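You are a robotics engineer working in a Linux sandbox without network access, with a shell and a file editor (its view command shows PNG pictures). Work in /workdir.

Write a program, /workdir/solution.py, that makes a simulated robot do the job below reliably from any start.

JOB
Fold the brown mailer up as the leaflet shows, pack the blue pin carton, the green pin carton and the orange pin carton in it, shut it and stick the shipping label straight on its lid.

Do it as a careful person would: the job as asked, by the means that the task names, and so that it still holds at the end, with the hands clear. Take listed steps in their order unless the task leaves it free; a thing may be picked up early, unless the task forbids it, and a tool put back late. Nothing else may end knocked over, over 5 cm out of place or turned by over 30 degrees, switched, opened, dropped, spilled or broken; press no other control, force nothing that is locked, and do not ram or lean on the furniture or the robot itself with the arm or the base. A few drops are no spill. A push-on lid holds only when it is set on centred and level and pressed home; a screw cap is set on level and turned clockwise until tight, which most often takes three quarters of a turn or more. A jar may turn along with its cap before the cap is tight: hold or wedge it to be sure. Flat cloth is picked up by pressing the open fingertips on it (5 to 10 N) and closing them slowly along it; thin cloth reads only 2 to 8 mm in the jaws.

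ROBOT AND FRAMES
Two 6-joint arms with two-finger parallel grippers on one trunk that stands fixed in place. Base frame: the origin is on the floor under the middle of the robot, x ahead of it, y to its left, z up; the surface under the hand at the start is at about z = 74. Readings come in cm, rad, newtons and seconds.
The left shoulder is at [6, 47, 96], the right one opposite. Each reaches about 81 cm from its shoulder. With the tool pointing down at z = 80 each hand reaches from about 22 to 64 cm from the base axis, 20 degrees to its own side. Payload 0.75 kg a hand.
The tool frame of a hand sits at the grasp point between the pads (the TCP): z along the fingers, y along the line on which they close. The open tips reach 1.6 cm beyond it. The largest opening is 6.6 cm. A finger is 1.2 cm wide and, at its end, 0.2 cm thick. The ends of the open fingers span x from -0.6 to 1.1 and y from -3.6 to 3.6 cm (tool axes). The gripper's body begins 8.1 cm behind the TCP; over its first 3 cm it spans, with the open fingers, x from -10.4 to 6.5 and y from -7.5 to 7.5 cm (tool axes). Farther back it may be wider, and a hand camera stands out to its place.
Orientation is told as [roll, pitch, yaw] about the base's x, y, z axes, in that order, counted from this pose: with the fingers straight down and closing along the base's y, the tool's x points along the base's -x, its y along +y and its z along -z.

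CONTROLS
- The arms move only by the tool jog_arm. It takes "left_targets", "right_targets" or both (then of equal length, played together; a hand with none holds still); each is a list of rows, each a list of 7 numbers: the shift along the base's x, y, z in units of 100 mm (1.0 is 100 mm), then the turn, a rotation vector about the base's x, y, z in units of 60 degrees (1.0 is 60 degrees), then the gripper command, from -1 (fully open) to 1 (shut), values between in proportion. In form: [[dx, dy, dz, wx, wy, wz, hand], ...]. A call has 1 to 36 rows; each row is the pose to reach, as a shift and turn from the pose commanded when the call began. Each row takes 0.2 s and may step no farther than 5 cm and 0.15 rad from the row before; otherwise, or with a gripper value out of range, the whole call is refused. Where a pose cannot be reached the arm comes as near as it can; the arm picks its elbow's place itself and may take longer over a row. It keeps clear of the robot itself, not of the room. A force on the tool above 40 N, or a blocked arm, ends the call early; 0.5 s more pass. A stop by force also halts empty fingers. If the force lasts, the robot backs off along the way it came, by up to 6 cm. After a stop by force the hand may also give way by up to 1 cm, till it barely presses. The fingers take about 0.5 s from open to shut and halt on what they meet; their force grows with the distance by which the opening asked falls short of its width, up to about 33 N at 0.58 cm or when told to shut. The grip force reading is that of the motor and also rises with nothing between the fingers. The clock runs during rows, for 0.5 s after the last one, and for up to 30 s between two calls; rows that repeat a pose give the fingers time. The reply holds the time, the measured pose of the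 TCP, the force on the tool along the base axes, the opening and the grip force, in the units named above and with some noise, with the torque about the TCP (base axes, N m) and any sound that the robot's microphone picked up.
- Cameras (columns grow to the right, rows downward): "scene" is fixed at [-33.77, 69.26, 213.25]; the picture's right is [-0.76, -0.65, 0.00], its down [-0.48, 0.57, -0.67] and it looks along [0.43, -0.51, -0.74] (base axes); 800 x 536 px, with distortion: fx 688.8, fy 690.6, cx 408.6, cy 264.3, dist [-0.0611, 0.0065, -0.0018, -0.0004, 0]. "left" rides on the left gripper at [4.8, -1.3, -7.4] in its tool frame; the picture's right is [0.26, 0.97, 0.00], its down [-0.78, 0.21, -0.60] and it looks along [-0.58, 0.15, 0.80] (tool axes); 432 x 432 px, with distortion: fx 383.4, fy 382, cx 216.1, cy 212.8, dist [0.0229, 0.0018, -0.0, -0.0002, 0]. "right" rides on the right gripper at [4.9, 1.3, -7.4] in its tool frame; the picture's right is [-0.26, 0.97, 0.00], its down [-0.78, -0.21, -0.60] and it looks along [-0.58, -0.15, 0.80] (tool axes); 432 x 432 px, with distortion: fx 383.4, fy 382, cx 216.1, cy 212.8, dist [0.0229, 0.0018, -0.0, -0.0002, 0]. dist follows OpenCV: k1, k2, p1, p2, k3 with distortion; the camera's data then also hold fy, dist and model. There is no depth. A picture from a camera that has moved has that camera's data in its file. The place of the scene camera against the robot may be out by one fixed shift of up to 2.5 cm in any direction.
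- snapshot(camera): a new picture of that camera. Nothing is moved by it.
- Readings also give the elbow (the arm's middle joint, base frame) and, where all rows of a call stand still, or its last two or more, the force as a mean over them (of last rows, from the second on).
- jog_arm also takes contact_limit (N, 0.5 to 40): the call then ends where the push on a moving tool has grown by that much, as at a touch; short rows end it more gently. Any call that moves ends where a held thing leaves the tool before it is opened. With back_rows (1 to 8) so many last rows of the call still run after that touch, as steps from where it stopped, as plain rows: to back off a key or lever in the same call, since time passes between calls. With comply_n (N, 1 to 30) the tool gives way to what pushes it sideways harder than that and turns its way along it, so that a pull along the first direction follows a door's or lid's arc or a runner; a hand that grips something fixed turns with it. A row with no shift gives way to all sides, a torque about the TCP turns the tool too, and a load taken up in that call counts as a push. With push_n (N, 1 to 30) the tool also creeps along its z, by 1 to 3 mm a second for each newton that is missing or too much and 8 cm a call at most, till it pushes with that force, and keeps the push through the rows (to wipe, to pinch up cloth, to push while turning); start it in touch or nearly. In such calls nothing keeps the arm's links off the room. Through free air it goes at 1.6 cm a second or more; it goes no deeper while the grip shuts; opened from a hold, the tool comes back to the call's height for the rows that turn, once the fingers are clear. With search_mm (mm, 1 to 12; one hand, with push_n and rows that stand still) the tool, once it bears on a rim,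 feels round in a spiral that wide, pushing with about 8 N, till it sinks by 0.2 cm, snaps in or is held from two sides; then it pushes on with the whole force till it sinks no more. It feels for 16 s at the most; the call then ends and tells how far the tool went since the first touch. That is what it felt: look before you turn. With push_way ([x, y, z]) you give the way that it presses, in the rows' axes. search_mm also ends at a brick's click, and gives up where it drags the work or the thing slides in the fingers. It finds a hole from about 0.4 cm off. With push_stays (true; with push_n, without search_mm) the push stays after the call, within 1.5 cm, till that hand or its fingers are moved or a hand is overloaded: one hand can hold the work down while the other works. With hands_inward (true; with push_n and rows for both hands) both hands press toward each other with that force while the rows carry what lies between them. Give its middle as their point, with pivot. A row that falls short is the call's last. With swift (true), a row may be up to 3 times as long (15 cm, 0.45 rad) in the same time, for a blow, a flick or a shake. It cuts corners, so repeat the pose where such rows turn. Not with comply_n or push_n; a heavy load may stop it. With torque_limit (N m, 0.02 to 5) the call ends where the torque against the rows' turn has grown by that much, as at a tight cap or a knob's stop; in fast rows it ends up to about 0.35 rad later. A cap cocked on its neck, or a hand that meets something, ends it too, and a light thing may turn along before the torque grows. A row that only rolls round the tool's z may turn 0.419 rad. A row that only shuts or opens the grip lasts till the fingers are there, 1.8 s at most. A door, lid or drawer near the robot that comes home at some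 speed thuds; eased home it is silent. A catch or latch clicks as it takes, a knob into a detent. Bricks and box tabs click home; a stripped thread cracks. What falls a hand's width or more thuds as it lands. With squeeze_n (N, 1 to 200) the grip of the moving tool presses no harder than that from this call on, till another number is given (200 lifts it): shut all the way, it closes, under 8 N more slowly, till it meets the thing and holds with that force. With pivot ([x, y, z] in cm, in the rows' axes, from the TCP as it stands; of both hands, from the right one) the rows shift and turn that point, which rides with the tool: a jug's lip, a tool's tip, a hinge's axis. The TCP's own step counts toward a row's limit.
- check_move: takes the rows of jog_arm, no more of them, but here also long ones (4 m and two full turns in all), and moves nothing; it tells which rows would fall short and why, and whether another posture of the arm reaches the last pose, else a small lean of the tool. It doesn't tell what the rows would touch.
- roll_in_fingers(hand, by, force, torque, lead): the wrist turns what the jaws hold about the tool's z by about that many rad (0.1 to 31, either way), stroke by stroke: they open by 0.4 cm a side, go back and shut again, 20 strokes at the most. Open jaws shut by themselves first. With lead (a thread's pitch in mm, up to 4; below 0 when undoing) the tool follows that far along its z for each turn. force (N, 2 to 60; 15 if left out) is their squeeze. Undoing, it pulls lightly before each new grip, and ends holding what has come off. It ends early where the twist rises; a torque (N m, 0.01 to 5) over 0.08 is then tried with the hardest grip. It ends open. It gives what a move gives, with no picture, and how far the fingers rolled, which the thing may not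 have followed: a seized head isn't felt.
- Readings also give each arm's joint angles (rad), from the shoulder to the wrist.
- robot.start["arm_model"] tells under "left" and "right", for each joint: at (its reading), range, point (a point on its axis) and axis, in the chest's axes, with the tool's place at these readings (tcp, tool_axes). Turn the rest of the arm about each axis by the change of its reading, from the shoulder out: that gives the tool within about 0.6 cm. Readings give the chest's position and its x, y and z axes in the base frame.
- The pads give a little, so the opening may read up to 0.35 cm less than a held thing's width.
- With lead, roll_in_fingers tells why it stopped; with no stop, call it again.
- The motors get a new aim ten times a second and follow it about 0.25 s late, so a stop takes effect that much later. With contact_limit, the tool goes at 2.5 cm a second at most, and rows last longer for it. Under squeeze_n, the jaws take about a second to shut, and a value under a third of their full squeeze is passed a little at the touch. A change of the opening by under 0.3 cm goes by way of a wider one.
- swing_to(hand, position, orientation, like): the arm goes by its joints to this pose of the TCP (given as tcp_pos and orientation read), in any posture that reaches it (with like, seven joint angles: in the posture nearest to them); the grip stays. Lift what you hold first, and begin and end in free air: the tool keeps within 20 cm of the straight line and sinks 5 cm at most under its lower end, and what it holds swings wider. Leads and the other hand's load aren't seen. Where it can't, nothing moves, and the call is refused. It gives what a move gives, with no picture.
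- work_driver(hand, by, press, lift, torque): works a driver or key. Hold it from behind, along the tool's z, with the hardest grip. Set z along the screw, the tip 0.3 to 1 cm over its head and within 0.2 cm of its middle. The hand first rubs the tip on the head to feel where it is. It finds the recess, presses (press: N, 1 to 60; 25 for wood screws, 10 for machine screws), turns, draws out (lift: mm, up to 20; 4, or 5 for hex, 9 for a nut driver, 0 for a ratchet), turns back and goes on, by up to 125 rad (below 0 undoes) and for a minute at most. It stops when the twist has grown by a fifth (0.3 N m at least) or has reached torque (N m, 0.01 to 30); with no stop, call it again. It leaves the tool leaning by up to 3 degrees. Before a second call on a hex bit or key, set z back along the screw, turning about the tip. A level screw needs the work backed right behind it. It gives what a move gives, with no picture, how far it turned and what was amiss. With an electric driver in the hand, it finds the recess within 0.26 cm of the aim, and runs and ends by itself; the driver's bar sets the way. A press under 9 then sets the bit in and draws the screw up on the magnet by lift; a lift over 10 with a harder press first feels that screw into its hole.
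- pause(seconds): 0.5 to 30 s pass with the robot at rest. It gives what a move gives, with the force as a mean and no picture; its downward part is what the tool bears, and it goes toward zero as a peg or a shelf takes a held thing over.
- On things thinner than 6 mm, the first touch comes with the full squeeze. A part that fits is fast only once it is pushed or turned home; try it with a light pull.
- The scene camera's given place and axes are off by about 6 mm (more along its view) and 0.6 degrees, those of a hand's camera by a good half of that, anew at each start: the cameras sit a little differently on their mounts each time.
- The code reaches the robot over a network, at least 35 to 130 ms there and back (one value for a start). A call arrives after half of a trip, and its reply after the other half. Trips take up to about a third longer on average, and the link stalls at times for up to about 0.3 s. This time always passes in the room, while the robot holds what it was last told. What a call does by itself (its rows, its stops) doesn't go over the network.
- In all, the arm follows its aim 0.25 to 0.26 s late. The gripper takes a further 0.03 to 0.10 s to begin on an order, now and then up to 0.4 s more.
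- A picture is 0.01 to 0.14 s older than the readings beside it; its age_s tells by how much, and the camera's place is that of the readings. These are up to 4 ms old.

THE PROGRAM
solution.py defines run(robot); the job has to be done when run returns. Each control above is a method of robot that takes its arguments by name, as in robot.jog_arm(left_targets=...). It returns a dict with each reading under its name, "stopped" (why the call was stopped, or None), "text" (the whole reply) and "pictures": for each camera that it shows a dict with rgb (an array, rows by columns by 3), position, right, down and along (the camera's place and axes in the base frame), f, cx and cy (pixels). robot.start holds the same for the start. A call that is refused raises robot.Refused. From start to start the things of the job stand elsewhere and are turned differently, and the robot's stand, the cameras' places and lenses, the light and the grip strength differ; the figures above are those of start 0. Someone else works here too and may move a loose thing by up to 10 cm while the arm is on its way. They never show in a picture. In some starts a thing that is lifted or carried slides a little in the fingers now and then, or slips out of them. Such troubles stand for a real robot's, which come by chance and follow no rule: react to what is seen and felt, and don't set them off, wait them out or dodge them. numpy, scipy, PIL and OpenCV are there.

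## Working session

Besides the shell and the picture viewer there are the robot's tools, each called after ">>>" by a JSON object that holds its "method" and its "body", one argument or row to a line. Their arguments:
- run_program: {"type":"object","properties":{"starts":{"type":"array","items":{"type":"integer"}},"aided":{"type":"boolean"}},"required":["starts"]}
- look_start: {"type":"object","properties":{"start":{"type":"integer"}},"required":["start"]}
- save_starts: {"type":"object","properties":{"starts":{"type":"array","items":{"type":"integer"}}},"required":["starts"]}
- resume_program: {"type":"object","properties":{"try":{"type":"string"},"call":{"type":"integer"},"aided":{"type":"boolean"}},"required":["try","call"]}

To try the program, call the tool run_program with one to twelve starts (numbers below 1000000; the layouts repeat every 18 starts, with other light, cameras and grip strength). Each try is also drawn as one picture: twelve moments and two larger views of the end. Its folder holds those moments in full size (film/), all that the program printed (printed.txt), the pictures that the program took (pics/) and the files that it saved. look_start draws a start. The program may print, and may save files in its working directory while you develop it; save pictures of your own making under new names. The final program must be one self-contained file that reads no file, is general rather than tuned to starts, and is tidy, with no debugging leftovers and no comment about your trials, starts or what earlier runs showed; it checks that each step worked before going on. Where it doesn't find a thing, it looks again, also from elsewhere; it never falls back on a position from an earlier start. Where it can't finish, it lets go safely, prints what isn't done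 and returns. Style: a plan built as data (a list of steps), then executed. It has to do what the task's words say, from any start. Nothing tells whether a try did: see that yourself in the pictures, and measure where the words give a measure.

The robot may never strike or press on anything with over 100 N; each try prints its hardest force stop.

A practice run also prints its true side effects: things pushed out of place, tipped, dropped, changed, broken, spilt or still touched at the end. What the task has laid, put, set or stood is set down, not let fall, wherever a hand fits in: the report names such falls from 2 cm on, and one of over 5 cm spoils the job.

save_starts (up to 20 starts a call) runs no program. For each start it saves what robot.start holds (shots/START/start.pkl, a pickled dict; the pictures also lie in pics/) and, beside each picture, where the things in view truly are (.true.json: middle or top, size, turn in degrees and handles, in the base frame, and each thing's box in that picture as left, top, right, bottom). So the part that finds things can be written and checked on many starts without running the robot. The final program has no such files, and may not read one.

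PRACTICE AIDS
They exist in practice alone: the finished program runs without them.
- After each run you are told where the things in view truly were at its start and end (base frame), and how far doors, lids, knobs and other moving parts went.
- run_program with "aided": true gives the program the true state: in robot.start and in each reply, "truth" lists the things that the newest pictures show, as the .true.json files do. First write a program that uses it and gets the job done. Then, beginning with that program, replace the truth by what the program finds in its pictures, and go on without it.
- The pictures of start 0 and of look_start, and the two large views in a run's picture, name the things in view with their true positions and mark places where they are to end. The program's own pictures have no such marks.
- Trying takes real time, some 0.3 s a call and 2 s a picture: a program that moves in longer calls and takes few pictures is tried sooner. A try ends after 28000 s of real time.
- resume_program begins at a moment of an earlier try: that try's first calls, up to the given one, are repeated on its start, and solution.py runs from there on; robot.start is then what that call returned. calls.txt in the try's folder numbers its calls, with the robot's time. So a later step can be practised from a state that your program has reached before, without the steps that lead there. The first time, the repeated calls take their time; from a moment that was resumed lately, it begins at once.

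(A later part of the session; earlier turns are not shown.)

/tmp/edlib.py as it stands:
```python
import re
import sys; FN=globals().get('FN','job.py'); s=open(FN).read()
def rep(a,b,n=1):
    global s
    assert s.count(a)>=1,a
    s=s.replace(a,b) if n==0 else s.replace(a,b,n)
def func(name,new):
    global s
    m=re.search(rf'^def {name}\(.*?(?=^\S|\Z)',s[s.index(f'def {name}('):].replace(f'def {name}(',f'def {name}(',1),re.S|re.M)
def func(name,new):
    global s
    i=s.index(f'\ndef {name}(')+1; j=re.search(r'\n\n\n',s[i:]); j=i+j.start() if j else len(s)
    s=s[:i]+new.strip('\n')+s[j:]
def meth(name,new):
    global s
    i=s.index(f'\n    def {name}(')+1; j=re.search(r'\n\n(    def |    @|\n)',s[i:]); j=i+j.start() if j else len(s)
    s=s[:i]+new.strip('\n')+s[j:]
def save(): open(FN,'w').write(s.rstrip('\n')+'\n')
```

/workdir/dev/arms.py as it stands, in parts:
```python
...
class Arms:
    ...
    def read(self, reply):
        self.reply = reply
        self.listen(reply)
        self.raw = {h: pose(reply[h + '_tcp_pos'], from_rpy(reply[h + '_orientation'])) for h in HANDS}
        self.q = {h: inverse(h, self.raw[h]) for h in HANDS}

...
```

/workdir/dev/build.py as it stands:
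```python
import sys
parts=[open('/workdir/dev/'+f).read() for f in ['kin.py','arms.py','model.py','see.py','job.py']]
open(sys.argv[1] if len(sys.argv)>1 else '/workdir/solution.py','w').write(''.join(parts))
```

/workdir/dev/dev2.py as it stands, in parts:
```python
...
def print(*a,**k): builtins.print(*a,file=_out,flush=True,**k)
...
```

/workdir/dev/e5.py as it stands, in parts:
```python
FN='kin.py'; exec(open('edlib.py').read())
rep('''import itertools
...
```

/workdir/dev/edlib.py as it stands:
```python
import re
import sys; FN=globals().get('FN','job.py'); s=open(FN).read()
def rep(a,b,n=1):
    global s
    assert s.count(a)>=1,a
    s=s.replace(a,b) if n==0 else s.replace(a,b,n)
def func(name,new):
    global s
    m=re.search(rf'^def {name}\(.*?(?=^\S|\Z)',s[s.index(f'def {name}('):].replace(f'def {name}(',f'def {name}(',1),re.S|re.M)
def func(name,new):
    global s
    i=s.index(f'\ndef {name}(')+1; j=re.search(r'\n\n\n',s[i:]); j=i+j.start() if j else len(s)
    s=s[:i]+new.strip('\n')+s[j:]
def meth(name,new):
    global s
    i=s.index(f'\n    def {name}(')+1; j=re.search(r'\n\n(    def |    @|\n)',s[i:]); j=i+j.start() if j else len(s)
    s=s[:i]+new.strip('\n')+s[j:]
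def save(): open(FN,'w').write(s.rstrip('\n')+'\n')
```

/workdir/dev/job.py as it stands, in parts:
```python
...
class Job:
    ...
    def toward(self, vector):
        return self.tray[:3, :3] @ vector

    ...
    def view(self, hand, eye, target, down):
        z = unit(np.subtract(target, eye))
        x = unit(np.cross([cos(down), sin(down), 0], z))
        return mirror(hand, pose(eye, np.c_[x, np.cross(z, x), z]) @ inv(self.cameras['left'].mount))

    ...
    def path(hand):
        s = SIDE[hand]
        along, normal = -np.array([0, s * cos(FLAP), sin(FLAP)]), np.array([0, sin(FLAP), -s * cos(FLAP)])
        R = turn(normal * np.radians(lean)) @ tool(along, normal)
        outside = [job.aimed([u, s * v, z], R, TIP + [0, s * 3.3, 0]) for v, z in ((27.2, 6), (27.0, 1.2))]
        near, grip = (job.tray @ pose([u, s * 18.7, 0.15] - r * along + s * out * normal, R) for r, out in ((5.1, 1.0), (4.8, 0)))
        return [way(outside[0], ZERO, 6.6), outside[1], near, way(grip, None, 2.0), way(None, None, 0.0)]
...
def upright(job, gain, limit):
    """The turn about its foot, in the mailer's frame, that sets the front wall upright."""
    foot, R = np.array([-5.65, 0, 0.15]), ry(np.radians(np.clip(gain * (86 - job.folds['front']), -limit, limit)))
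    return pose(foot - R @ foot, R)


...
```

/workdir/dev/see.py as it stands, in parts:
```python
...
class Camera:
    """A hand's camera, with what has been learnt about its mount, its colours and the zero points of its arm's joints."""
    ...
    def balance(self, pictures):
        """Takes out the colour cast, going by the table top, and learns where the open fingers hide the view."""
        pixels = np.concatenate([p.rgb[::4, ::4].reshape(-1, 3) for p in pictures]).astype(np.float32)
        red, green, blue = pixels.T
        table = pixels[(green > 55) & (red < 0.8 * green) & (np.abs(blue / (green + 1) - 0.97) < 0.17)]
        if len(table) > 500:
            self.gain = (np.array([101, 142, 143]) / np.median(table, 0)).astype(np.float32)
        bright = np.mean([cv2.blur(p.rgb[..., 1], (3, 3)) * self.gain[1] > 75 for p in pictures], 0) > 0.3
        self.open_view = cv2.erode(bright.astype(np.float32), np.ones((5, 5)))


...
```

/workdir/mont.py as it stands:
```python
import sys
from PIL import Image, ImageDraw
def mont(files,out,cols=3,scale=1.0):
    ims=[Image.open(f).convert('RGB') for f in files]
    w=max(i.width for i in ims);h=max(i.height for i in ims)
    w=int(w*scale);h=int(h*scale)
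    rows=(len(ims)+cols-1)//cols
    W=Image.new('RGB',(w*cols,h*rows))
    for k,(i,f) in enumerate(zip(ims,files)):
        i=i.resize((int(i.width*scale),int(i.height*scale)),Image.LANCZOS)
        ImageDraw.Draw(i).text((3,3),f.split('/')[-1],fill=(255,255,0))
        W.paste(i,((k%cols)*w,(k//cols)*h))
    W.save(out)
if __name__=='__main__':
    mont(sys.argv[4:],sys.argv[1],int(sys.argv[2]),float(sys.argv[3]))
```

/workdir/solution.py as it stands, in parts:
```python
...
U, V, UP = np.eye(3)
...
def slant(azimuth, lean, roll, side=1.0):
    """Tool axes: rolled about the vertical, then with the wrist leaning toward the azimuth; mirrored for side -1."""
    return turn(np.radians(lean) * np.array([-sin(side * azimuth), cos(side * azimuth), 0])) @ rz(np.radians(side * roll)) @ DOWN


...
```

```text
truly, parts that move: brown mailer front wall turns from 90 (shut) to 0 (open) degrees: -0 at the start, -0.9 to 101.8 on the way, 82.9 at the end; brown mailer right outer wall turns from 90 (shut) to 0 (open) degrees: -0 at the start, -2.3 to 90.4 on the way, 89.7 at the end; brown mailer right front ear turns from 90 (shut) to 0 (open) degrees: -0 at the start, -0 to 155.4 on the way, 89.6 at the end; brown mailer back wall turns from 90 (shut) to 0 (open) degrees: -0 at the start, -0 to 154.7 on the way, 90.9 at the end; brown mailer right wall top turns from 90 (shut) to 0 (open) degrees: 0 at the start, -3.7 to 90.9 on the way, 80.3 at the end; brown mailer right back ear turns from 90 (shut) to 0 (open) degrees: 0 at the start, -50 to 158.7 on the way, 89.5 at the end; brown mailer left inner wall turns from 90 (shut) to 0 (open) degrees: 0 at the start, -0.1 to 138.3 on the way, 98.9 at the end; brown mailer left wall top turns from 90 (shut) to 0 (open) degrees: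 0 at the start, -3.6 to 91.9 on the way, 80.4 at the end
The mailer is folded, packed, shut and labelled.

start 87: the program ran to its end; ended at 630 s after 351 calls; force stops 0; side effects: none; picture: runs/105_start87/film.png
truly, at the start (base frame, cm): brown mailer middle [35.0, -14.2, 74.1], turned -119.0 degrees; blue pin carton middle [50.6, 16.9, 74.8], turned -21.0 degrees; brown mailer inside top [35.4, -14.4, 74.3], turned -119.0 degrees; green pin carton middle [37.8, 30.5, 74.8], turned -2.0 degrees; orange pin carton middle [42.0, 37.0, 74.8], turned -170.0 degrees; shipping label middle [37.1, -48.0, 81.5], turned -118.0 degrees; brown mailer front wall middle [26.9, -9.7, 74.1], turned to -0.0 degrees (shut 90.0, open 0.0); brown mailer left front ear middle [33.4, 1.7, 74.1], turned to -0.0 degrees (shut 90.0, open 0.0); brown mailer back wall middle [43.1, -18.7, 74.1], turned to -0.0 degrees (shut 90.0, open 0.0); brown mailer left outer wall middle [42.1, -1.5, 74.1], turned to -0.0 degrees (shut 90.0, open 0.0); brown mailer left inner wall middle [45.9, 5.4, 74.1], turned to 0.0 degrees (shut 90.0, open 0.0); brown mailer left wall top middle [44.0, 2.0, 74.1], turned to 0.0 degrees (shut 90.0, open 0.0); brown mailer right front ear middle [20.7, -21.1, 74.1], turned to -0.0 degrees (shut 90.0, open 0.0); brown mailer right outer wall middle [27.9, -26.8, 74.1], turned to -0.0 degrees (shut 90.0, open 0.0); brown mailer left back ear middle [49.4, -7.3, 74.1], turned to 0.0 degrees (shut 90.0, open 0.0); brown mailer right back ear middle [36.7, -30.0, 74.1], turned to 0.0 degrees (shut 90.0, open 0.0)
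truly, at the end (base frame, cm): brown mailer middle [39.2, 2.2, 74.1], turned -99.0 degrees; shipping label middle [40.0, 1.9, 81.4], turned -97.0 degrees; brown mailer left wall top middle [40.7, 12.6, 81.5], turned to 80.8 degrees (shut 90.0, open 0.0); brown mailer left front ear middle [37.2, 13.2, 77.9], turned to 89.8 degrees (shut 90.0, open 0.0); brown mailer right wall top middle [37.6, -8.2, 81.5], turned to 80.6 degrees (shut 90.0, open 0.0); brown mailer left outer wall middle [40.8, 13.0, 77.8], turned to 89.7 degrees (shut 90.0, open 0.0); brown mailer left inner wall middle [40.7, 12.3, 78.0], turned to 98.6 degrees (shut 90.0, open 0.0); brown mailer left lid wing middle [41.4, 11.4, 78.5], turned to 97.1 degrees (shut 90.0, open 0.0); brown mailer right front ear middle [34.0, -7.6, 77.9], turned to 89.7 degrees (shut 90.0, open 0.0); brown mailer right outer wall middle [37.5, -8.5, 77.8], turned to 89.7 degrees (shut 90.0, open 0.0); brown mailer right inner wall middle [37.6, -7.8, 78.0], turned to 98.8 degrees (shut 90.0, open 0.0); brown mailer left back ear middle [44.1, 12.1, 77.8], turned to 89.5 degrees (shut 90.0, open 0.0); brown mailer front wall middle [33.1, 3.2, 77.7], turned to 82.9 degrees (shut 90.0, open 0.0); brown mailer tuck flap middle [34.1, 3.0, 77.7], turned to 82.8 degrees (shut 90.0, open 0.0); brown mailer lid middle [39.8, 2.1, 81.2], turned to 96.2 degrees (shut 90.0, open 0.0); label feeder middle [39.4, -49.3, 77.7], turned -118.0 degrees
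truly, parts that move: brown mailer front wall turns from 90 (shut) to 0 (open) degrees: -0 at the start, -0.3 to 102.5 on the way, 82.9 at the end; brown mailer left front ear turns from 90 (shut) to 0 (open) degrees: -0 at the start, -0 to 155.1 on the way, 89.8 at the end; brown mailer back wall turns from 90 (shut) to 0 (open) degrees: -0 at the start, -0 to 158.4 on the way, 86.2 at the end; brown mailer left outer wall turns from 90 (shut) to 0 (open) degrees: -0 at the start, -1.5 to 90.4 on the way, 89.7 at the end; brown mailer left inner wall turns from 90 (shut) to 0 (open) degrees: 0 at the start, -0.1 to 137.3 on the way, 98.6 at the end; brown mailer left wall top turns from 90 (shut) to 0 (open) degrees: 0 at the start, -3.6 to 93.6 on the way, 80.8 at the end; brown mailer right front ear turns from 90 (shut) to 0 (open) degrees: -0 at the start, -0 to 156.3 on the way, 89.7 at the end; brown mailer right outer wall turns from 90 (shut) to 0 (open) degrees: -0 at the start, -1.8 to 90.4 on the way, 89.7 at the end
The mailer is folded, packed, shut and labelled.
```

```bash
cd /workdir; cmp solution.py dev/solution_v8.py && echo same; sed -n '143,188p' dev/job.py; grep -n "^def find_block" -A48 dev/see.py; ls runs/105_start78/pics | grep png | head -24 | tr '\n' ' '; cd runs/105_start78/pics; python3 /workdir/mont.py /tmp/m.png 4 0.7 $(ls *left.png | head -8)
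```

```text
same
def survey(job):
    """Looks the table over from many postures: finds the things, and the errors of the arms and cameras with them."""
    pictures = [p for view in SURVEY for p in job.photograph(**{h: job.view(h, *view) for h in HANDS})]
    own = {h: [p for p in pictures if p.camera.hand == h] for h in HANDS}
    for hand, camera in job.cameras.items():
        camera.balance(own[hand])
    guess = search_mailer(pictures, {}, (31, -2), 24, range(-46, 47, 4))
    fit = fit_mailer(pictures, guess, {}, dict.fromkeys(NAMES, 0.1), (48, 40, 32, 24, 16, 10, 6, 4, 3, 3), leeway=4, calibrate=True)
    if fit.share < 0.6 or fit.matched < 400:
        raise Trouble('the flat mailer was not found')
    job.tray, job.folds = level(*fit.tray[:2, 3], TABLE, heading(fit.tray)), fit.folds
    job.arms.offset = {h: camera.error[:6] for h, camera in job.cameras.items()}
    job.arms.aim = {h: job.arms.at(h) for h in HANDS}
    job.table = np.max(mosaic(own['left'], (0, 0), (75, 80), 1.0, TABLE, lambda p: p.kinds['table']), 0) > 0.5
    job.cartons = {c: find_block(own['left'][:3], c, CARTON, (42, 35, TABLE + 0.8), 32) for c in COLOURS}
    job.label = find_block(own['right'][:3], 'label', LABEL, (44, -44, FEEDER_TOP), 24)
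    for colour in COLOURS:
        if job.cartons[colour] is None:
            find_carton(job, colour)
    if job.label is None:
        find_label(job)
    feeder = apply(job.label, [[u, v, 0] for u in (-3.4, 8.6) for v in (-5.9, 5.9)])
    job.lane = float(np.clip(feeder[:, 1].max() + 36.3, 4.5, 12))


def seek(job, hand, name, size, known, height):
    """Looks for a carton or the label where it was, and then all over the hand's side of the table."""
    s = SIDE[hand]
    spots = [] if known is None else [(known[0, 3], s * known[1, 3])] * 2
    for i, (x, y) in enumerate(spots + [(x, y) for y in (48, 32, 16, 0) for x in (30, 48)]):
        views = [job.view(hand, (x - back * cos(down), y - back * sin(down), height + 29), (x, y, height), down)
                 for back in (9, 15, 3, 21) for down in np.array([0, -30, 30, -60, -90]) - 45 * (i == 1)]
        picture = job.photograph(**{hand: next((T for T in views if roomy(hand, T)), aside(hand))})
        T = find_block(picture, name, size, (x, s * y, height), 16)
        if T is not None:
            return T
    raise Trouble(f'the {name}{" carton" * (name != "label")} was not found')


def find_carton(job, colour):
    job.cartons[colour] = seek(job, 'left', colour, CARTON, job.cartons[colour], TABLE + 0.8)


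def find_label(job):
    job.label = seek(job, 'right', 'label', LABEL, job.label, FEEDER_TOP)

337:def find_block(pictures, name, size, middle, span, least=0.66):
338-    """The pose of a carton (by its colour) or of the label, if the pictures show at least that share of its outline near the middle."""
339-    inner = np.moveaxis(np.mgrid[-0.45:0.45:20j, -0.4:0.4:6j, 0.5:0.5:1j], 0, -1)[:, :, 0] * size
340-    for guess in search_block(pictures, name, size, middle, span):
341-        T, found, share = fit_block(pictures, name, size, guess)
342-        own, seen = (sum(sample(p.kinds[k], p.project(apply(T, inner))).mean() for p in pictures) for k in ('white' if name == 'label' else name, 'seen'))
343-        if found > 0.42 and share > least and own > 0.25 * seen:
344-            return T
345-    return None
000_left.png 000_right.png 000_scene.png 002_left.png 003_right.png 005_left.png 006_right.png 009_left.png 010_right.png 012_left.png 013_right.png 015_left.png 016_right.png 019_left.png 020_right.png 022_left.png 023_right.png 026_left.png 027_right.png 029_left.png 030_right.png 033_left.png 035_left.png 037_left.png 
```

View /tmp/m.png

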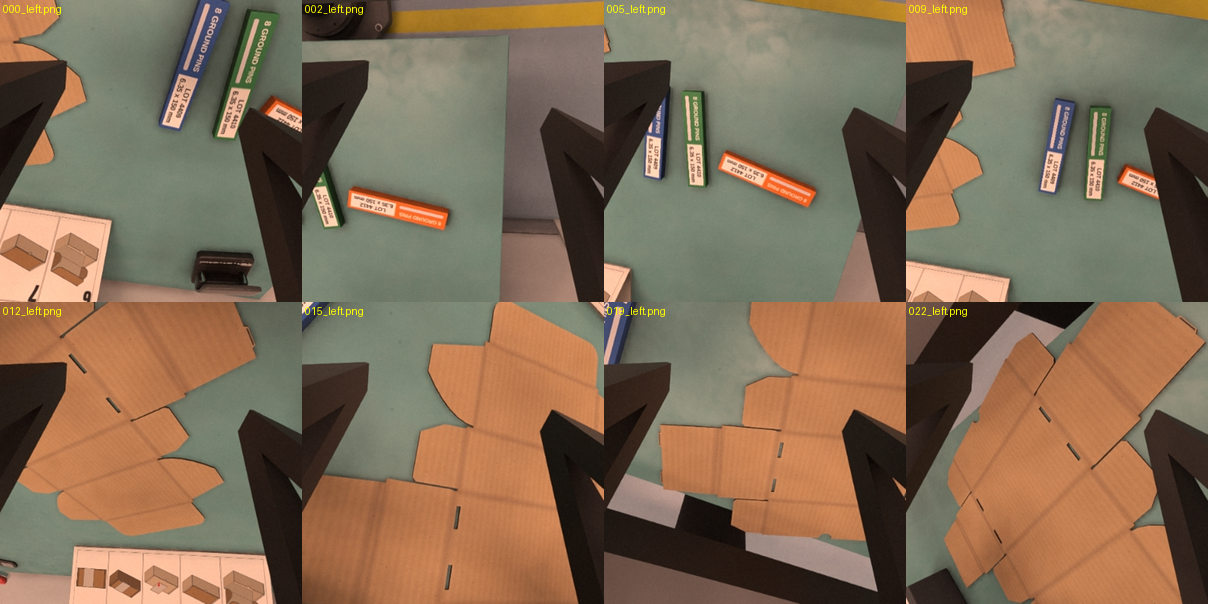

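```bash
cd /workdir; for d in runs/095_*; do python3 - $d <<'E'
import sys,re
t=open(sys.argv[1]+'/out.txt').read(); t=t[t.find('== fold_tuck'):]; o=[]; last=None
for l in t.split('\n'):
    m=re.match(r' \.\[\d+\] (\w+:\d+).* back[=~](\d+)',l)
    if m and m.group(2)!=last: last=m.group(2); o.append(m.group(1)[:5]+m.group(1)[-4:]+'='+last)
print(sys.argv[1][-2:],' '.join(o[-5:]))
E
done; sed -n '/^def lay_label/,/^def side_steps/p' dev/job.py
```

```text
42 fold_:735=87 fold_:738=91 fold_:740=90 shut_:809=91 stick:885=90
43 fold_:735=87 fold_:738=91 fold_:739=90 fold_:740=88 shut_:809=91
44 fold_:735=84 fold_:738=89 fold_:740=86 fold_:779=83 shut_:809=91
45 fold_:735=88 fold_:738=91
46 fold_:735=86 fold_:738=91 fold_:739=90 fold_:740=88 shut_:809=91
47 fold_:735=87 fold_:738=91 fold_:740=90 shut_:809=91 stick:885=90
48 fold_:735=88 fold_:739=91 stick:885=90
54 fold_:735=87 fold_:738=91 fold_:739=90 shut_:809=91 stick:885=89
55 fold_:735=85 fold_:739=89 fold_:740=88 shut_:809=91
56 fold_:735=87 fold_:738=91 fold_:739=90 fold_:740=88 shut_:809=91
58 fold_:738=91 fold_:739=90 fold_:740=89 shut_:809=91 stick:885=90
59 fold_:735=86 shut_:809=91
def lay_label(job):
    """Lays the label on the lid, shifts it till it lies straight and in the middle, pins it there and lets go."""
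    arms, aim = job.arms, lid_middle(job)
    arms.go(right=[label_grip(level(40, -28, 92)), label_grip(aim @ pose([2.0, 2.2, 8]))])
    arms.settle('right')
    arms.go(step=0.7, right=[label_grip(aim @ pose(by)) for by in ([2.0, 2.2, 6], [1.1, 1.3, 4.5], [0.45, 0.6, 3], [0, 0, 1])])
    for _ in range(4):
        off = require_label(job)
        if np.linalg.norm(off[:2, 3]) < 0.4 and abs(heading(off)) < 1.5:
            break
        aim = lid_middle(job) @ inv(level(*off[:2, 3], 0, heading(off))) @ inv(lid_middle(job)) @ aim
        arms.go(step=0.5, angle=0.05, right=label_grip(aim @ pose(UP)))
    press(job, 10, 4.0, left=lid_middle(job) @ tip([2.0, 2.0, 0], slant(100, 25, 90)))
    arms.go(step=0.5, right=[way(label_grip(aim @ pose(1.4 * UP)), None, 1.2), way(), label_grip(aim @ pose(1.2 * UP), back=4)])
    arms.go(right=label_grip(aim @ pose(5 * UP), back=10))
    arms.go(free=True, right=aside('right'))
    lift_off(job, 'left', rise=2)


def bring_label(job):
    if not job.attempt or label_on_lid(job) is None:
        take_label(job)
        lay_label(job)


def stick_label(job):
    """Presses the label down all over, from its middle outward."""
    arms = job.arms

    def dab(u, width, up, force=0.0):
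        return way(lid_middle(job) @ tip([u, 0, up], slant(180, 8, 0)), -force * UP, width)
    arms.go(free=True, left=dab(0, 2.2, 2))
    for width in (2.2, 6.0):
        arms.go(step=1.2, left=[w for u in (0, -1.6, -3.2, -4.8, 1.6, 3.2, 4.8) for w in (dab(u, width, 1.0), dab(u, width, 0, 9), way(), dab(u, width, 1.0))])
    lift_off(job, 'left')
    if abs(heading(require_label(job))) > 8:
        raise Trouble('the label is askew')


# ---- The plan ----

# A step's aim in words, its action with the arguments, how many steps earlier to take it up again when it fails, and how often to try.
Step = namedtuple('Step', 'aim action args back tries', defaults=((), 0, 4))


def side_steps(hand):
```

```bash
cd /workdir; cat > /tmp/d.py <<'E'
import glob,numpy as np,re,os
from PIL import Image
np.set_printoptions(precision=2,suppress=True,linewidth=200)
seen={}
for d in sorted(glob.glob('runs/*_start*')):
    f=sorted(glob.glob(d+'/pics/*_left.png'))
    if len(f)>30 and os.path.exists(d+'/pics/002_left.png') and int(d[5:8])>=88: seen[int(d.split('start')[1])]=d
rows=[]
for s,d in sorted(seen.items()):
  for h in('left','right'):
    f=sorted(glob.glob(d+f'/pics/*_{h}.png'))[1:9]
    px=np.concatenate([np.array(Image.open(x).convert('RGB'))[::4,::4].reshape(-1,3) for x in f]).astype(np.float32)
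    r,g,b=px.T
    m=(g>55)&(r<0.8*g)&(np.abs(b/(g+1)-0.97)<0.17); w=(g>55)&(r<0.97*g)&(np.abs(b/(g+1)-0.97)<0.27)
    a,c=np.median(px[m],0),np.median(px[w],0)
    rows.append((c[0]/c[1],s,h,m.mean(),a,w.mean(),c,c[2]/c[1]))
rows.sort(key=lambda x:x[0])
for x in rows[:4]+rows[-10:]: print('%.2f'%x[0],x[1],x[2],'%.3f'%x[3],x[4],'%.3f'%x[5],x[6],'%.2f'%x[7])
print(len(rows),np.percentile([x[7] for x in rows],[0,5,50,95,100]),np.percentile([x[6][1] for x in rows],[0,5,50,95,100]),np.percentile([x[5] for x in rows],[0,5,50,95,100]))
E
python3 /tmp/d.py; sed -n '/^def search_block/,/^def find_block/p' dev/see.py
```

```text
0.64 45 left 0.429 [ 81. 129. 133.] 0.494 [ 82. 129. 132.] 1.02
0.67 21 right 0.316 [ 88. 132. 137.] 0.408 [ 89. 133. 137.] 1.03
0.68 58 right 0.323 [105. 155. 158.] 0.377 [105. 155. 157.] 1.01
0.68 38 left 0.292 [ 91. 134. 141.] 0.346 [ 91. 134. 140.] 1.04
0.77 47 right 0.272 [102. 136. 129.] 0.353 [105. 136. 130.] 0.96
0.77 72 left 0.400 [ 77. 102.  96.] 0.549 [ 79. 102.  96.] 0.94
0.78 27 left 0.292 [107. 142. 129.] 0.430 [111. 143. 131.] 0.92
0.78 69 right 0.249 [129. 169. 163.] 0.340 [131. 168. 163.] 0.97
0.78 60 left 0.269 [ 94. 123. 112.] 0.403 [ 96. 123. 112.] 0.91
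0.79 28 left 0.248 [123. 159. 146.] 0.418 [126. 160. 148.] 0.93
0.79 23 left 0.238 [103. 133. 125.] 0.387 [103. 130. 122.] 0.94
0.79 76 left 0.275 [100. 129. 121.] 0.512 [100. 126. 118.] 0.94
0.80 69 left 0.265 [126. 162. 153.] 0.557 [132. 165. 156.] 0.95
0.92 78 left 0.000 [nan nan nan] 0.269 [120. 130. 112.] 0.86
112 [0.86 0.93 0.99 1.05 1.11] [102.   114.   134.   163.35 176.  ] [0.27 0.31 0.38 0.57 0.62]
def search_block(pictures, name, size, middle, span):
    """The likeliest poses of a carton or the label, within span of the middle, best first."""
    pitch, half = 0.5, 22
    count = 2 * (half + int(span / pitch)) + 1
    corner = np.asarray(middle[:2]) - pitch * (count // 2)

    def evidence(p):
        own, other, _ = np.moveaxis(block_layers(p, name), -1, 0)
        return np.dstack([own - other - (0 if name == 'label' else 0.5 * p.kinds['white']), own + other])
    total = sum(mosaic(pictures, corner, (count, count), pitch, middle[2] + size[2] / 4, evidence))
    seen, yaws, scores = (total[..., 0] / (total[..., 1] + 0.4)).astype(np.float32), range(-90, 90, 6), []
    x, y = pitch * np.mgrid[-half:half + 1, -half:half + 1]
    for yaw in yaws:
        beyond = np.maximum(np.abs(x * cos(yaw) + y * sin(yaw)) - size[0] / 2, np.abs(y * cos(yaw) - x * sin(yaw)) - size[1] / 2)
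        inside, ring = beyond < 0, (beyond > 0.5) & (beyond < 1.6)
        scores.append(cv2.matchTemplate(seen, (inside / inside.sum() - 0.6 * ring / ring.sum()).astype(np.float32), cv2.TM_CCORR))
    scores = np.array(scores)
    for _ in range(3):
        k, i, j = np.unravel_index(scores.argmax(), scores.shape)
        yield level(*(corner + pitch * (half + np.array([i, j]))), middle[2], yaws[k])
        scores[:, max(i - 6, 0):i + 7, max(j - 6, 0):j + 7] = -2


def fit_block(pictures, name, size, T, reaches=(14, 10, 6, 4, 3)):
    """Fits a level block's outline to the pictures; gives its pose and the shares found of its whole outline and of the part in view."""
    half = np.array(size) / 2
    sides = [(n, t) for n in np.array([[1.0, 0, 0], [0, 1, 0], [-1, 0, 0], [0, -1, 0]]) for t in np.linspace(-0.9, 0.9, 14)]
    outward = np.array([n for n, _ in sides])
    edge = np.array([n + t * np.cross(UP, n) for n, t in sides]) * half
    layers = [block_layers(p, name) for p in pictures]
    for reach in reaches:
        rows, found, shown = [], False, False
        for picture, layer in zip(pictures, layers):
            points, out = apply(T, edge), outward @ T[:3, :3].T
            points[:, 2] -= half[2] * np.sign(((picture.pose[:3, 3] - points) * out).sum(1))
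            normals = picture.normals(points, np.cross(UP, out), out)
            misfit, strength, clear = find_steps(layer, picture.project(points), normals, reach, np.ones(len(points), bool))
            slope = picture.slope(points, normals)
            rows.append(np.c_[slope[:, :2], np.cross(points - T[:3, 3], slope)[:, 2], misfit, ramp(strength, 0.25, 0.6)])
            found, shown = found | (strength > 0.4) & (np.abs(misfit) < 0.8 * reach + 0.2), shown | clear
        rows, change = np.concatenate(rows), np.zeros(3)
        for widen in (3, 2, 1):
            w = rows[:, 4] / (1 + ((rows[:, 3] - rows[:, :3] @ change) / (widen * max(reach / 4, 1.5))) ** 2) ** 2
            change = np.linalg.solve(rows[:, :3].T @ (rows[:, :3] * w[:, None]) + np.diag([20, 20, 2000]), rows[:, :3].T @ (w * rows[:, 3]))
        T = pose(T[:3, 3] + [*change[:2], 0], rz(change[2]) @ T[:3, :3])
    return T, found.mean(), found.sum() / max((found | shown).sum(), 1)


def find_block(pictures, name, size, middle, span, least=0.66):
numpy/_core/fromnumeric.py:3860: RuntimeWarning: Mean of empty slice.
  return _methods._mean(a, axis=axis, dtype=dtype,
numpy/_core/_methods.py:136: RuntimeWarning: invalid value encountered in divide
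  ret = um.true_divide(
```

```bash
cd /workdir/dev; cat > /tmp/e8.py <<'E'
FN='see.py'
exec(open('edlib.py').read())
rep('''        """Takes out the colour cast, going by the table top, and learns where the open fingers hide the view."""
''','''        """Takes out the colour cast, going by the table top as the least red of the large surfaces, and learns where the fingers hide the view."""
''')
rep('''        pixels = np.concatenate([p.rgb[::4, ::4].reshape(-1, 3) for p in pictures]).astype(np.float32)
        red, green, blue = pixels.T
        table = pixels[(green > 55) & (red < 0.8 * green) & (np.abs(blue / (green + 1) - 0.97) < 0.17)]
        if len(table) > 500:
            self.gain = (np.array([101, 142, 143]) / np.median(table, 0)).astype(np.float32)
''','''        pixels = np.concatenate([cv2.blur(p.rgb, (3, 3))[::4, ::4].reshape(-1, 3) for p in pictures]).astype(np.float32)
        pixels = pixels[pixels[:, 1] > 0.45 * np.percentile(pixels[:, 1], 70)]
        hues = np.log(pixels[:, ::2] + 1) - np.log(pixels[:, 1:2] + 1)
        table = hues[:, 0] < np.percentile(hues[:, 0], 25)
        for _ in range(3):
            table = (np.abs(hues - np.median(hues[table], 0)) < 0.1).all(1)
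        self.gain = (np.array([101, 142, 143]) / np.median(pixels[table], 0)).astype(np.float32)
''')
save()
FN='job.py'
exec(open('edlib.py').read())
rep('''    """Presses the label down all over, from its middle outward."""''','''    """Presses the label down all over, from its middle outward, bearing toward the front so that the back wall stays upright."""''')
rep('''slant(180, 8, 0)), -force * UP, width)''','''slant(180, 8, 0)), job.toward(-force * (UP + 0.25 * U)), width)''')
save()
E
python3 /tmp/e8.py; python3 build.py; cd ..; cat > /tmp/d2.py <<'E'
import glob,os,sys; sys.path.insert(0,'/workdir')
from solution import *
from PIL import Image
from types import SimpleNamespace as N
np.set_printoptions(precision=3,suppress=True,linewidth=200)
seen={}
for d in sorted(glob.glob('runs/*_start*')):
    if os.path.exists(d+'/pics/002_left.png') and os.path.exists(d+'/pics/030_right.png') and int(d[5:8])>=88: seen[int(d.split('start')[1])]=d
D=[]
for s,d in sorted(seen.items()):
  for h in('left','right'):
    P=[N(rgb=np.array(Image.open(x).convert('RGB'))) for x in sorted(glob.glob(d+f'/pics/*_{h}.png'))[1:10]]
    px=np.concatenate([p.rgb[::4,::4].reshape(-1,3) for p in P]).astype(np.float32); r,g,b=px.T
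    m=(g>55)&(r<0.8*g)&(np.abs(b/(g+1)-0.97)<0.17); c=Camera.__new__(Camera); c.balance(P); new=np.array([101,142,143])/c.gain
    if m.sum()>500: D.append(np.log(new/np.median(px[m],0)))
    else: print(s,h,new)
    if s%9==0:
        for k in([1.3,1,.75],[.75,1,1.3],[.5,.5,.5],[1.25,1.25,1.25]):
            c.balance([N(rgb=np.clip(p.rgb*np.array(k),0,255).astype(np.uint8)) for p in P]); e=np.abs(np.log(np.array([101,142,143])/c.gain/k/new)).max()
            if e>0.02: print('cast',s,h,k,e)
D=np.array(D); print(len(D),np.percentile(D,[0,50,100],axis=0),np.percentile(D[:,0]-D[:,1],[0,5,50,95,100]),np.percentile(D[:,2]-D[:,1],[0,5,50,95,100]))
E
python3 /tmp/d2.py
```

```text
78 left [122. 132. 113.]
65 [[-0.012 -0.016 -0.017]
 [ 0.     0.     0.   ]
 [ 0.054  0.03   0.032]] [-0.012 -0.009  0.     0.019  0.026] [-0.009 -0.007 -0.     0.008  0.008]
```

>>> {"method": "save_starts", "body": {
  "starts": [200,201,202,203,204,205,206,207,208,209,210,211,212,213,214,215,216,217,218,219]
}}

```text
shots/200: start.pkl, pics/000_scene.true.json, pics/000_right.true.json, pics/000_left.true.json
shots/201: start.pkl, pics/000_scene.true.json, pics/000_right.true.json, pics/000_left.true.json
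shots/202: start.pkl, pics/000_scene.true.json, pics/000_right.true.json, pics/000_left.true.json
shots/203: start.pkl, pics/000_scene.true.json, pics/000_right.true.json, pics/000_left.true.json
shots/204: start.pkl, pics/000_scene.true.json, pics/000_right.true.json, pics/000_left.true.json
shots/205: start.pkl, pics/000_scene.true.json, pics/000_right.true.json, pics/000_left.true.json
shots/206: start.pkl, pics/000_scene.true.json, pics/000_right.true.json, pics/000_left.true.json
shots/207: start.pkl, pics/000_scene.true.json, pics/000_right.true.json, pics/000_left.true.json
shots/208: start.pkl, pics/000_scene.true.json, pics/000_right.true.json, pics/000_left.true.json
shots/209: start.pkl, pics/000_scene.true.json, pics/000_right.true.json, pics/000_left.true.json
shots/210: start.pkl, pics/000_scene.true.json, pics/000_right.true.json, pics/000_left.true.json
shots/211: start.pkl, pics/000_scene.true.json, pics/000_right.true.json, pics/000_left.true.json
shots/212: start.pkl, pics/000_scene.true.json, pics/000_right.true.json, pics/000_left.true.json
shots/213: start.pkl, pics/000_scene.true.json, pics/000_right.true.json, pics/000_left.true.json
shots/214: start.pkl, pics/000_scene.true.json, pics/000_right.true.json, pics/000_left.true.json
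shots/215: start.pkl, pics/000_scene.true.json, pics/000_right.true.json, pics/000_left.true.json
shots/216: start.pkl, pics/000_scene.true.json, pics/000_right.true.json, pics/000_left.true.json
shots/217: start.pkl, pics/000_scene.true.json, pics/000_right.true.json, pics/000_left.true.json
shots/218: start.pkl, pics/000_scene.true.json, pics/000_right.true.json, pics/000_left.true.json
shots/219: start.pkl, pics/000_scene.true.json, pics/000_right.true.json, pics/000_left.true.json
```

>>> {"method": "save_starts", "body": {
  "starts": [220,221,222,223,224,225,226,227,228,229,230,231,232,233,234,235,236,237,238,239]
}}

```text
shots/220: start.pkl, pics/000_scene.true.json, pics/000_right.true.json, pics/000_left.true.json
shots/221: start.pkl, pics/000_scene.true.json, pics/000_right.true.json, pics/000_left.true.json
shots/222: start.pkl, pics/000_scene.true.json, pics/000_right.true.json, pics/000_left.true.json
shots/223: start.pkl, pics/000_scene.true.json, pics/000_right.true.json, pics/000_left.true.json
shots/224: start.pkl, pics/000_scene.true.json, pics/000_right.true.json, pics/000_left.true.json
shots/225: start.pkl, pics/000_scene.true.json, pics/000_right.true.json, pics/000_left.true.json
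shots/226: start.pkl, pics/000_scene.true.json, pics/000_right.true.json, pics/000_left.true.json
shots/227: start.pkl, pics/000_scene.true.json, pics/000_right.true.json, pics/000_left.true.json
shots/228: start.pkl, pics/000_scene.true.json, pics/000_right.true.json, pics/000_left.true.json
shots/229: start.pkl, pics/000_scene.true.json, pics/000_right.true.json, pics/000_left.true.json
shots/230: start.pkl, pics/000_scene.true.json, pics/000_right.true.json, pics/000_left.true.json
shots/231: start.pkl, pics/000_scene.true.json, pics/000_right.true.json, pics/000_left.true.json
shots/232: start.pkl, pics/000_scene.true.json, pics/000_right.true.json, pics/000_left.true.json
shots/233: start.pkl, pics/000_scene.true.json, pics/000_right.true.json, pics/000_left.true.json
shots/234: start.pkl, pics/000_scene.true.json, pics/000_right.true.json, pics/000_left.true.json
shots/235: start.pkl, pics/000_scene.true.json, pics/000_right.true.json, pics/000_left.true.json
shots/236: start.pkl, pics/000_scene.true.json, pics/000_right.true.json, pics/000_left.true.json
shots/237: start.pkl, pics/000_scene.true.json, pics/000_right.true.json, pics/000_left.true.json
shots/238: start.pkl, pics/000_scene.true.json, pics/000_right.true.json, pics/000_left.true.json
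shots/239: start.pkl, pics/000_scene.true.json, pics/000_right.true.json, pics/000_left.true.json
```

```bash
cd /workdir; cat > /tmp/d3.py <<'E'
import glob,os,sys; sys.path.insert(0,'/workdir')
from solution import *
from PIL import Image
from types import SimpleNamespace as N
R=[]
for d in glob.glob('shots/*'):
  for h in('left','right'):
    rgb=np.array(Image.open(f'{d}/pics/000_{h}.png').convert('RGB')); c=Camera.__new__(Camera); c.balance([N(rgb=rgb)]); t=np.array([101,142,143])/c.gain
    g=rgb[...,1].astype(np.float32); m=np.abs(cv2.blur(rgb,(7,7))/t-1).max(2)<0.12
    R.append((int(d[6:]),h[0],t[0]/t[1],t[2]/t[1],t[1],np.median(np.abs(g-cv2.blur(g,(5,5)))[m]) if m.any() else 0,np.percentile(np.abs(cv2.Laplacian(g,cv2.CV_32F)),99.7)))
print(len(R))
for k,n in((2,'r/g'),(3,'b/g'),(4,'g'),(5,'grain'),(6,'sharp')):
    S=sorted(R,key=lambda x:x[k]); print(n,' '.join(f'{x[0]}{x[1]}:{x[k]:.2f}' for x in S[:4]),'|',' '.join(f'{x[0]}{x[1]}:{x[k]:.2f}' for x in S[-7:]))
E
python3 /tmp/d3.py
```

```text
116
r/g 201l:0.62 0r:0.64 12r:0.66 215l:0.66 | 218l:0.75 205r:0.75 213r:0.75 237r:0.75 238r:0.76 226r:0.77 218r:0.77
b/g 237r:0.90 231l:0.91 11l:0.92 15r:0.93 | 211l:1.04 239l:1.05 227r:1.06 211r:1.06 201l:1.06 12r:1.08 239r:1.12
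g 210r:90.00 239l:103.00 202r:104.00 209r:104.00 | 221r:161.00 6r:162.00 224r:163.00 221l:169.00 229r:173.00 10r:173.00 217l:179.00
grain 5l:0.44 237l:0.44 207l:0.48 217r:0.48 | 232l:1.60 4l:1.60 205r:1.64 222l:1.64 14l:1.68 200r:1.68 15l:1.68
sharp 0r:30.00 17r:33.00 204r:35.00 11r:36.00 | 212l:172.00 17l:175.00 229r:179.00 4l:181.00 206r:184.00 236l:201.00 0l:234.12
```

```bash
cd /workdir; python3 dev/build.py; python3 -c "import solution"; cp solution.py dev/solution_v9.py; diff dev/solution_v8.py solution.py | grep -c '^[<>]'
```

```text
18
```

>>> {"method": "run_program", "body": {
  "starts": [78,73,87,210,239,201,217,204,229,237,200,222]
}}

```text
start 78: the program ran to its end; ended at 628 s after 358 calls; force stops 0; side effects: none; picture: runs/108_start78/film.png
truly, at the start (base frame, cm): brown mailer middle [34.8, -8.6, 74.1], turned -70.0 degrees; blue pin carton middle [42.3, 25.1, 74.8], turned -2.0 degrees; brown mailer inside top [35.2, -8.4, 74.3], turned -70.0 degrees; green pin carton middle [42.3, 31.6, 74.8], turned 8.0 degrees; orange pin carton middle [46.3, 43.7, 74.8], turned -103.0 degrees; shipping label middle [49.2, -41.2, 81.5], turned -60.0 degrees; brown mailer left inner wall middle [27.3, 12.5, 74.1], turned to 0.0 degrees (shut 90.0, open 0.0); brown mailer left back ear middle [39.1, 6.8, 74.1], turned to 0.0 degrees (shut 90.0, open 0.0); brown mailer left wall top middle [28.6, 8.8, 74.1], turned to 0.0 degrees (shut 90.0, open 0.0); brown mailer left lid wing middle [48.0, 9.3, 74.1], turned to 0.0 degrees (shut 90.0, open 0.0); brown mailer left outer wall middle [30.0, 5.1, 74.1], turned to -0.0 degrees (shut 90.0, open 0.0); brown mailer front wall middle [26.1, -11.7, 74.1], turned to -0.0 degrees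 (shut 90.0, open 0.0); brown mailer back wall middle [43.6, -5.5, 74.1], turned to -0.0 degrees (shut 90.0, open 0.0); brown mailer right outer wall middle [39.7, -22.2, 74.1], turned to -0.0 degrees (shut 90.0, open 0.0); brown mailer right front ear middle [30.6, -23.9, 74.1], turned to -0.0 degrees (shut 90.0, open 0.0); brown mailer right back ear middle [47.8, -17.8, 74.1], turned to 0.0 degrees (shut 90.0, open 0.0)
truly, at the end (base frame, cm): shipping label middle [40.4, 1.9, 81.4], turned -90.0 degrees; brown mailer left wall top middle [40.4, 12.5, 81.5], turned to 80.7 degrees (shut 90.0, open 0.0); brown mailer left front ear middle [36.8, 12.6, 77.9], turned to 89.8 degrees (shut 90.0, open 0.0); brown mailer right wall top middle [39.8, -8.5, 81.5], turned to 80.4 degrees (shut 90.0, open 0.0); brown mailer left outer wall middle [40.4, 12.8, 77.8], turned to 89.7 degrees (shut 90.0, open 0.0); brown mailer left inner wall middle [40.4, 12.1, 78.0], turned to 98.6 degrees (shut 90.0, open 0.0); brown mailer left lid wing middle [40.5, 11.3, 78.5], turned to 96.6 degrees (shut 90.0, open 0.0); brown mailer right front ear middle [36.3, -8.4, 77.9], turned to 89.7 degrees (shut 90.0, open 0.0); brown mailer right outer wall middle [39.8, -8.9, 77.8], turned to 89.7 degrees (shut 90.0, open 0.0); brown mailer right inner wall middle [39.8, -8.2, 78.0], turned to 99.0 degrees (shut 90.0, open 0.0); brown mailer lid middle [40.1, 2.0, 81.2], turned to 91.4 degrees (shut 90.0, open 0.0); brown mailer front wall middle [34.0, 2.1, 77.7], turned to 82.9 degrees (shut 90.0, open 0.0); brown mailer tuck flap middle [34.7, 2.1, 77.7], turned to 88.1 degrees (shut 90.0, open 0.0); label feeder middle [51.4, -39.9, 77.7], turned -60.0 degrees; brown mailer back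 wall middle [45.7, 1.8, 77.8], turned to 91.0 degrees (shut 90.0, open 0.0)
truly, parts that move: brown mailer left inner wall turns from 90 (shut) to 0 (open) degrees: 0 at the start, 0 to 137.2 on the way, 98.6 at the end; brown mailer left back ear turns from 90 (shut) to 0 (open) degrees: 0 at the start, -69.4 to 164.1 on the way, 89.5 at the end; brown mailer left wall top turns from 90 (shut) to 0 (open) degrees: 0 at the start, -3.6 to 93.1 on the way, 80.7 at the end; brown mailer left lid wing turns from 90 (shut) to 0 (open) degrees: 0 at the start, -4.2 to 172 on the way, 96.6 at the end; brown mailer left outer wall turns from 90 (shut) to 0 (open) degrees: -0 at the start, -1.1 to 90.4 on the way, 89.7 at the end; brown mailer front wall turns from 90 (shut) to 0 (open) degrees: -0 at the start, -0.6 to 102.3 on the way, 82.9 at the end; brown mailer back wall turns from 90 (shut) to 0 (open) degrees: -0 at the start, -0 to 160.2 on the way, 91 at the end; brown mailer right outer wall turns from 90 (shut) to 0 (open) degrees: -0 at the start, -2.5 to 90.4 on the way, 89.7 at the end
The mailer is folded, packed, shut and labelled.

start 73: the program ran to its end; ended at 631 s after 365 calls; force stops 0; side effects: none; picture: runs/108_start73/film.png
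truly, at the start (base frame, cm): brown mailer middle [33.9, -4.5, 74.1], turned -116.0 degrees; blue pin carton middle [53.7, 19.6, 74.8], turned -32.0 degrees; brown mailer inside top [34.2, -4.7, 74.3], turned -116.0 degrees; green pin carton middle [44.9, 31.0, 74.8], turned -2.0 degrees; orange pin carton middle [33.7, 45.5, 74.8], turned -48.0 degrees; shipping label middle [36.4, -45.0, 81.5], turned -81.0 degrees; brown mailer left inner wall middle [43.8, 15.6, 74.1], turned to 0.0 degrees (shut 90.0, open 0.0); brown mailer left wall top middle [42.1, 12.1, 74.1], turned to 0.0 degrees (shut 90.0, open 0.0); brown mailer left front ear middle [31.4, 11.2, 74.1], turned to -0.0 degrees (shut 90.0, open 0.0); brown mailer left outer wall middle [40.3, 8.5, 74.1], turned to -0.0 degrees (shut 90.0, open 0.0); brown mailer left back ear middle [47.9, 3.1, 74.1], turned to 0.0 degrees (shut 90.0, open 0.0); brown mailer right outer wall middle [27.4, -17.5, 74.1], turned to -0.0 degrees (shut 90.0, open 0.0); brown mailer right back ear middle [36.3, -20.2, 74.1], turned to 0.0 degrees (shut 90.0, open 0.0); brown mailer back wall middle [42.2, -8.6, 74.1], turned to -0.0 degrees (shut 90.0, open 0.0); brown mailer right wall top middle [25.6, -21.1, 74.1], turned to 0.0 degrees (shut 90.0, open 0.0); brown mailer front wall middle [25.5, -0.4, 74.1], turned to -0.0 degrees (shut 90.0, open 0.0)
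truly, at the end (base frame, cm): shipping label middle [39.0, 2.0, 81.4], turned -94.0 degrees; brown mailer left wall top middle [39.6, 12.6, 81.5], turned to 79.0 degrees (shut 90.0, open 0.0); brown mailer left front ear middle [36.1, 12.9, 78.0], turned to 89.9 degrees (shut 90.0, open 0.0); brown mailer right wall top middle [37.9, -8.4, 81.5], turned to 78.6 degrees (shut 90.0, open 0.0); brown mailer left outer wall middle [39.7, 12.9, 77.8], turned to 89.7 degrees (shut 90.0, open 0.0); brown mailer left inner wall middle [39.6, 12.2, 78.0], turned to 100.3 degrees (shut 90.0, open 0.0); brown mailer left lid wing middle [39.7, 11.5, 78.5], turned to 95.6 degrees (shut 90.0, open 0.0); brown mailer right front ear middle [34.3, -8.0, 78.0], turned to 89.9 degrees (shut 90.0, open 0.0); brown mailer right outer wall middle [37.8, -8.7, 77.8], turned to 89.7 degrees (shut 90.0, open 0.0); brown mailer right inner wall middle [37.9, -8.0, 78.0], turned to 100.8 degrees (shut 90.0, open 0.0); label feeder middle [39.0, -44.6, 77.7], turned -81.0 degrees; brown mailer lid middle [38.8, 2.1, 81.2], turned to 91.4 degrees (shut 90.0, open 0.0); brown mailer front wall middle [32.7, 2.6, 77.7], turned to 82.7 degrees (shut 90.0, open 0.0); brown mailer tuck flap middle [33.4, 2.6, 77.7], turned to 88.1 degrees (shut 90.0, open 0.0); brown mailer back wall middle [44.3, 1.6, 77.8], turned to 91.0 degrees (shut 90.0, open 0.0)
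truly, parts that move: brown mailer left inner wall turns from 90 (shut) to 0 (open) degrees: 0 at the start, -0.1 to 133.6 on the way, 100.3 at the end; brown mailer left wall top turns from 90 (shut) to 0 (open) degrees: 0 at the start, -3.6 to 90 on the way, 79 at the end; brown mailer left front ear turns from 90 (shut) to 0 (open) degrees: -0 at the start, -0 to 158.8 on the way, 89.9 at the end; brown mailer left outer wall turns from 90 (shut) to 0 (open) degrees: -0 at the start, -0.1 to 90.5 on the way, 89.7 at the end; brown mailer left back ear turns from 90 (shut) to 0 (open) degrees: 0 at the start, -50.4 to 163.6 on the way, 89.5 at the end; brown mailer right outer wall turns from 90 (shut) to 0 (open) degrees: -0 at the start, -1.5 to 90.4 on the way, 89.7 at the end; brown mailer right back ear turns from 90 (shut) to 0 (open) degrees: 0 at the start, -50.4 to 159.3 on the way, 89.5 at the end; brown mailer back wall turns from 90 (shut) to 0 (open) degrees: -0 at the start, -0 to 154.6 on the way, 91 at the end
make room: the carton is not in the hand
The mailer is folded, packed, shut and labelled.

start 87: the program ran to its end; ended at 720 s after 414 calls; force stops 0; side effects: none; picture: runs/108_start87/film.png
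truly, at the start (base frame, cm): brown mailer middle [35.0, -14.2, 74.1], turned -119.0 degrees; blue pin carton middle [50.6, 16.9, 74.8], turned -21.0 degrees; brown mailer inside top [35.4, -14.4, 74.3], turned -119.0 degrees; green pin carton middle [37.8, 30.5, 74.8], turned -2.0 degrees; orange pin carton middle [42.0, 37.0, 74.8], turned -170.0 degrees; shipping label middle [37.1, -48.0, 81.5], turned -118.0 degrees; brown mailer front wall middle [26.9, -9.7, 74.1], turned to -0.0 degrees (shut 90.0, open 0.0); brown mailer left front ear middle [33.4, 1.7, 74.1], turned to -0.0 degrees (shut 90.0, open 0.0); brown mailer back wall middle [43.1, -18.7, 74.1], turned to -0.0 degrees (shut 90.0, open 0.0); brown mailer left outer wall middle [42.1, -1.5, 74.1], turned to -0.0 degrees (shut 90.0, open 0.0); brown mailer left inner wall middle [45.9, 5.4, 74.1], turned to 0.0 degrees (shut 90.0, open 0.0); brown mailer left wall top middle [44.0, 2.0, 74.1], turned to 0.0 degrees (shut 90.0, open 0.0); brown mailer right front ear middle [20.7, -21.1, 74.1], turned to -0.0 degrees (shut 90.0, open 0.0); brown mailer right outer wall middle [27.9, -26.8, 74.1], turned to -0.0 degrees (shut 90.0, open 0.0); brown mailer left back ear middle [49.4, -7.3, 74.1], turned to 0.0 degrees (shut 90.0, open 0.0); brown mailer right back ear middle [36.7, -30.0, 74.1], turned to 0.0 degrees (shut 90.0, open 0.0)
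truly, at the end (base frame, cm): shipping label middle [38.7, 1.5, 81.4], turned -92.0 degrees; brown mailer left wall top middle [39.2, 12.3, 81.5], turned to 79.8 degrees (shut 90.0, open 0.0); brown mailer left front ear middle [35.7, 12.5, 77.9], turned to 89.6 degrees (shut 90.0, open 0.0); brown mailer right wall top middle [37.8, -8.7, 81.5], turned to 79.7 degrees (shut 90.0, open 0.0); brown mailer left outer wall middle [39.3, 12.6, 77.8], turned to 89.7 degrees (shut 90.0, open 0.0); brown mailer left inner wall middle [39.2, 11.9, 78.0], turned to 99.5 degrees (shut 90.0, open 0.0); brown mailer left lid wing middle [39.3, 11.1, 78.5], turned to 96.9 degrees (shut 90.0, open 0.0); brown mailer right front ear middle [34.2, -8.4, 77.9], turned to 89.6 degrees (shut 90.0, open 0.0); brown mailer right outer wall middle [37.7, -9.0, 77.8], turned to 89.7 degrees (shut 90.0, open 0.0); brown mailer right inner wall middle [37.8, -8.3, 78.0], turned to 99.6 degrees (shut 90.0, open 0.0); brown mailer lid middle [38.5, 1.8, 81.2], turned to 91.4 degrees (shut 90.0, open 0.0); brown mailer front wall middle [32.4, 2.2, 77.7], turned to 82.9 degrees (shut 90.0, open 0.0); brown mailer tuck flap middle [33.1, 2.2, 77.7], turned to 88.1 degrees (shut 90.0, open 0.0); label feeder middle [39.4, -49.3, 77.7], turned -118.0 degrees; brown mailer back wall middle [44.1, 1.4, 77.8], turned to 91.0 degrees (shut 90.0, open 0.0)
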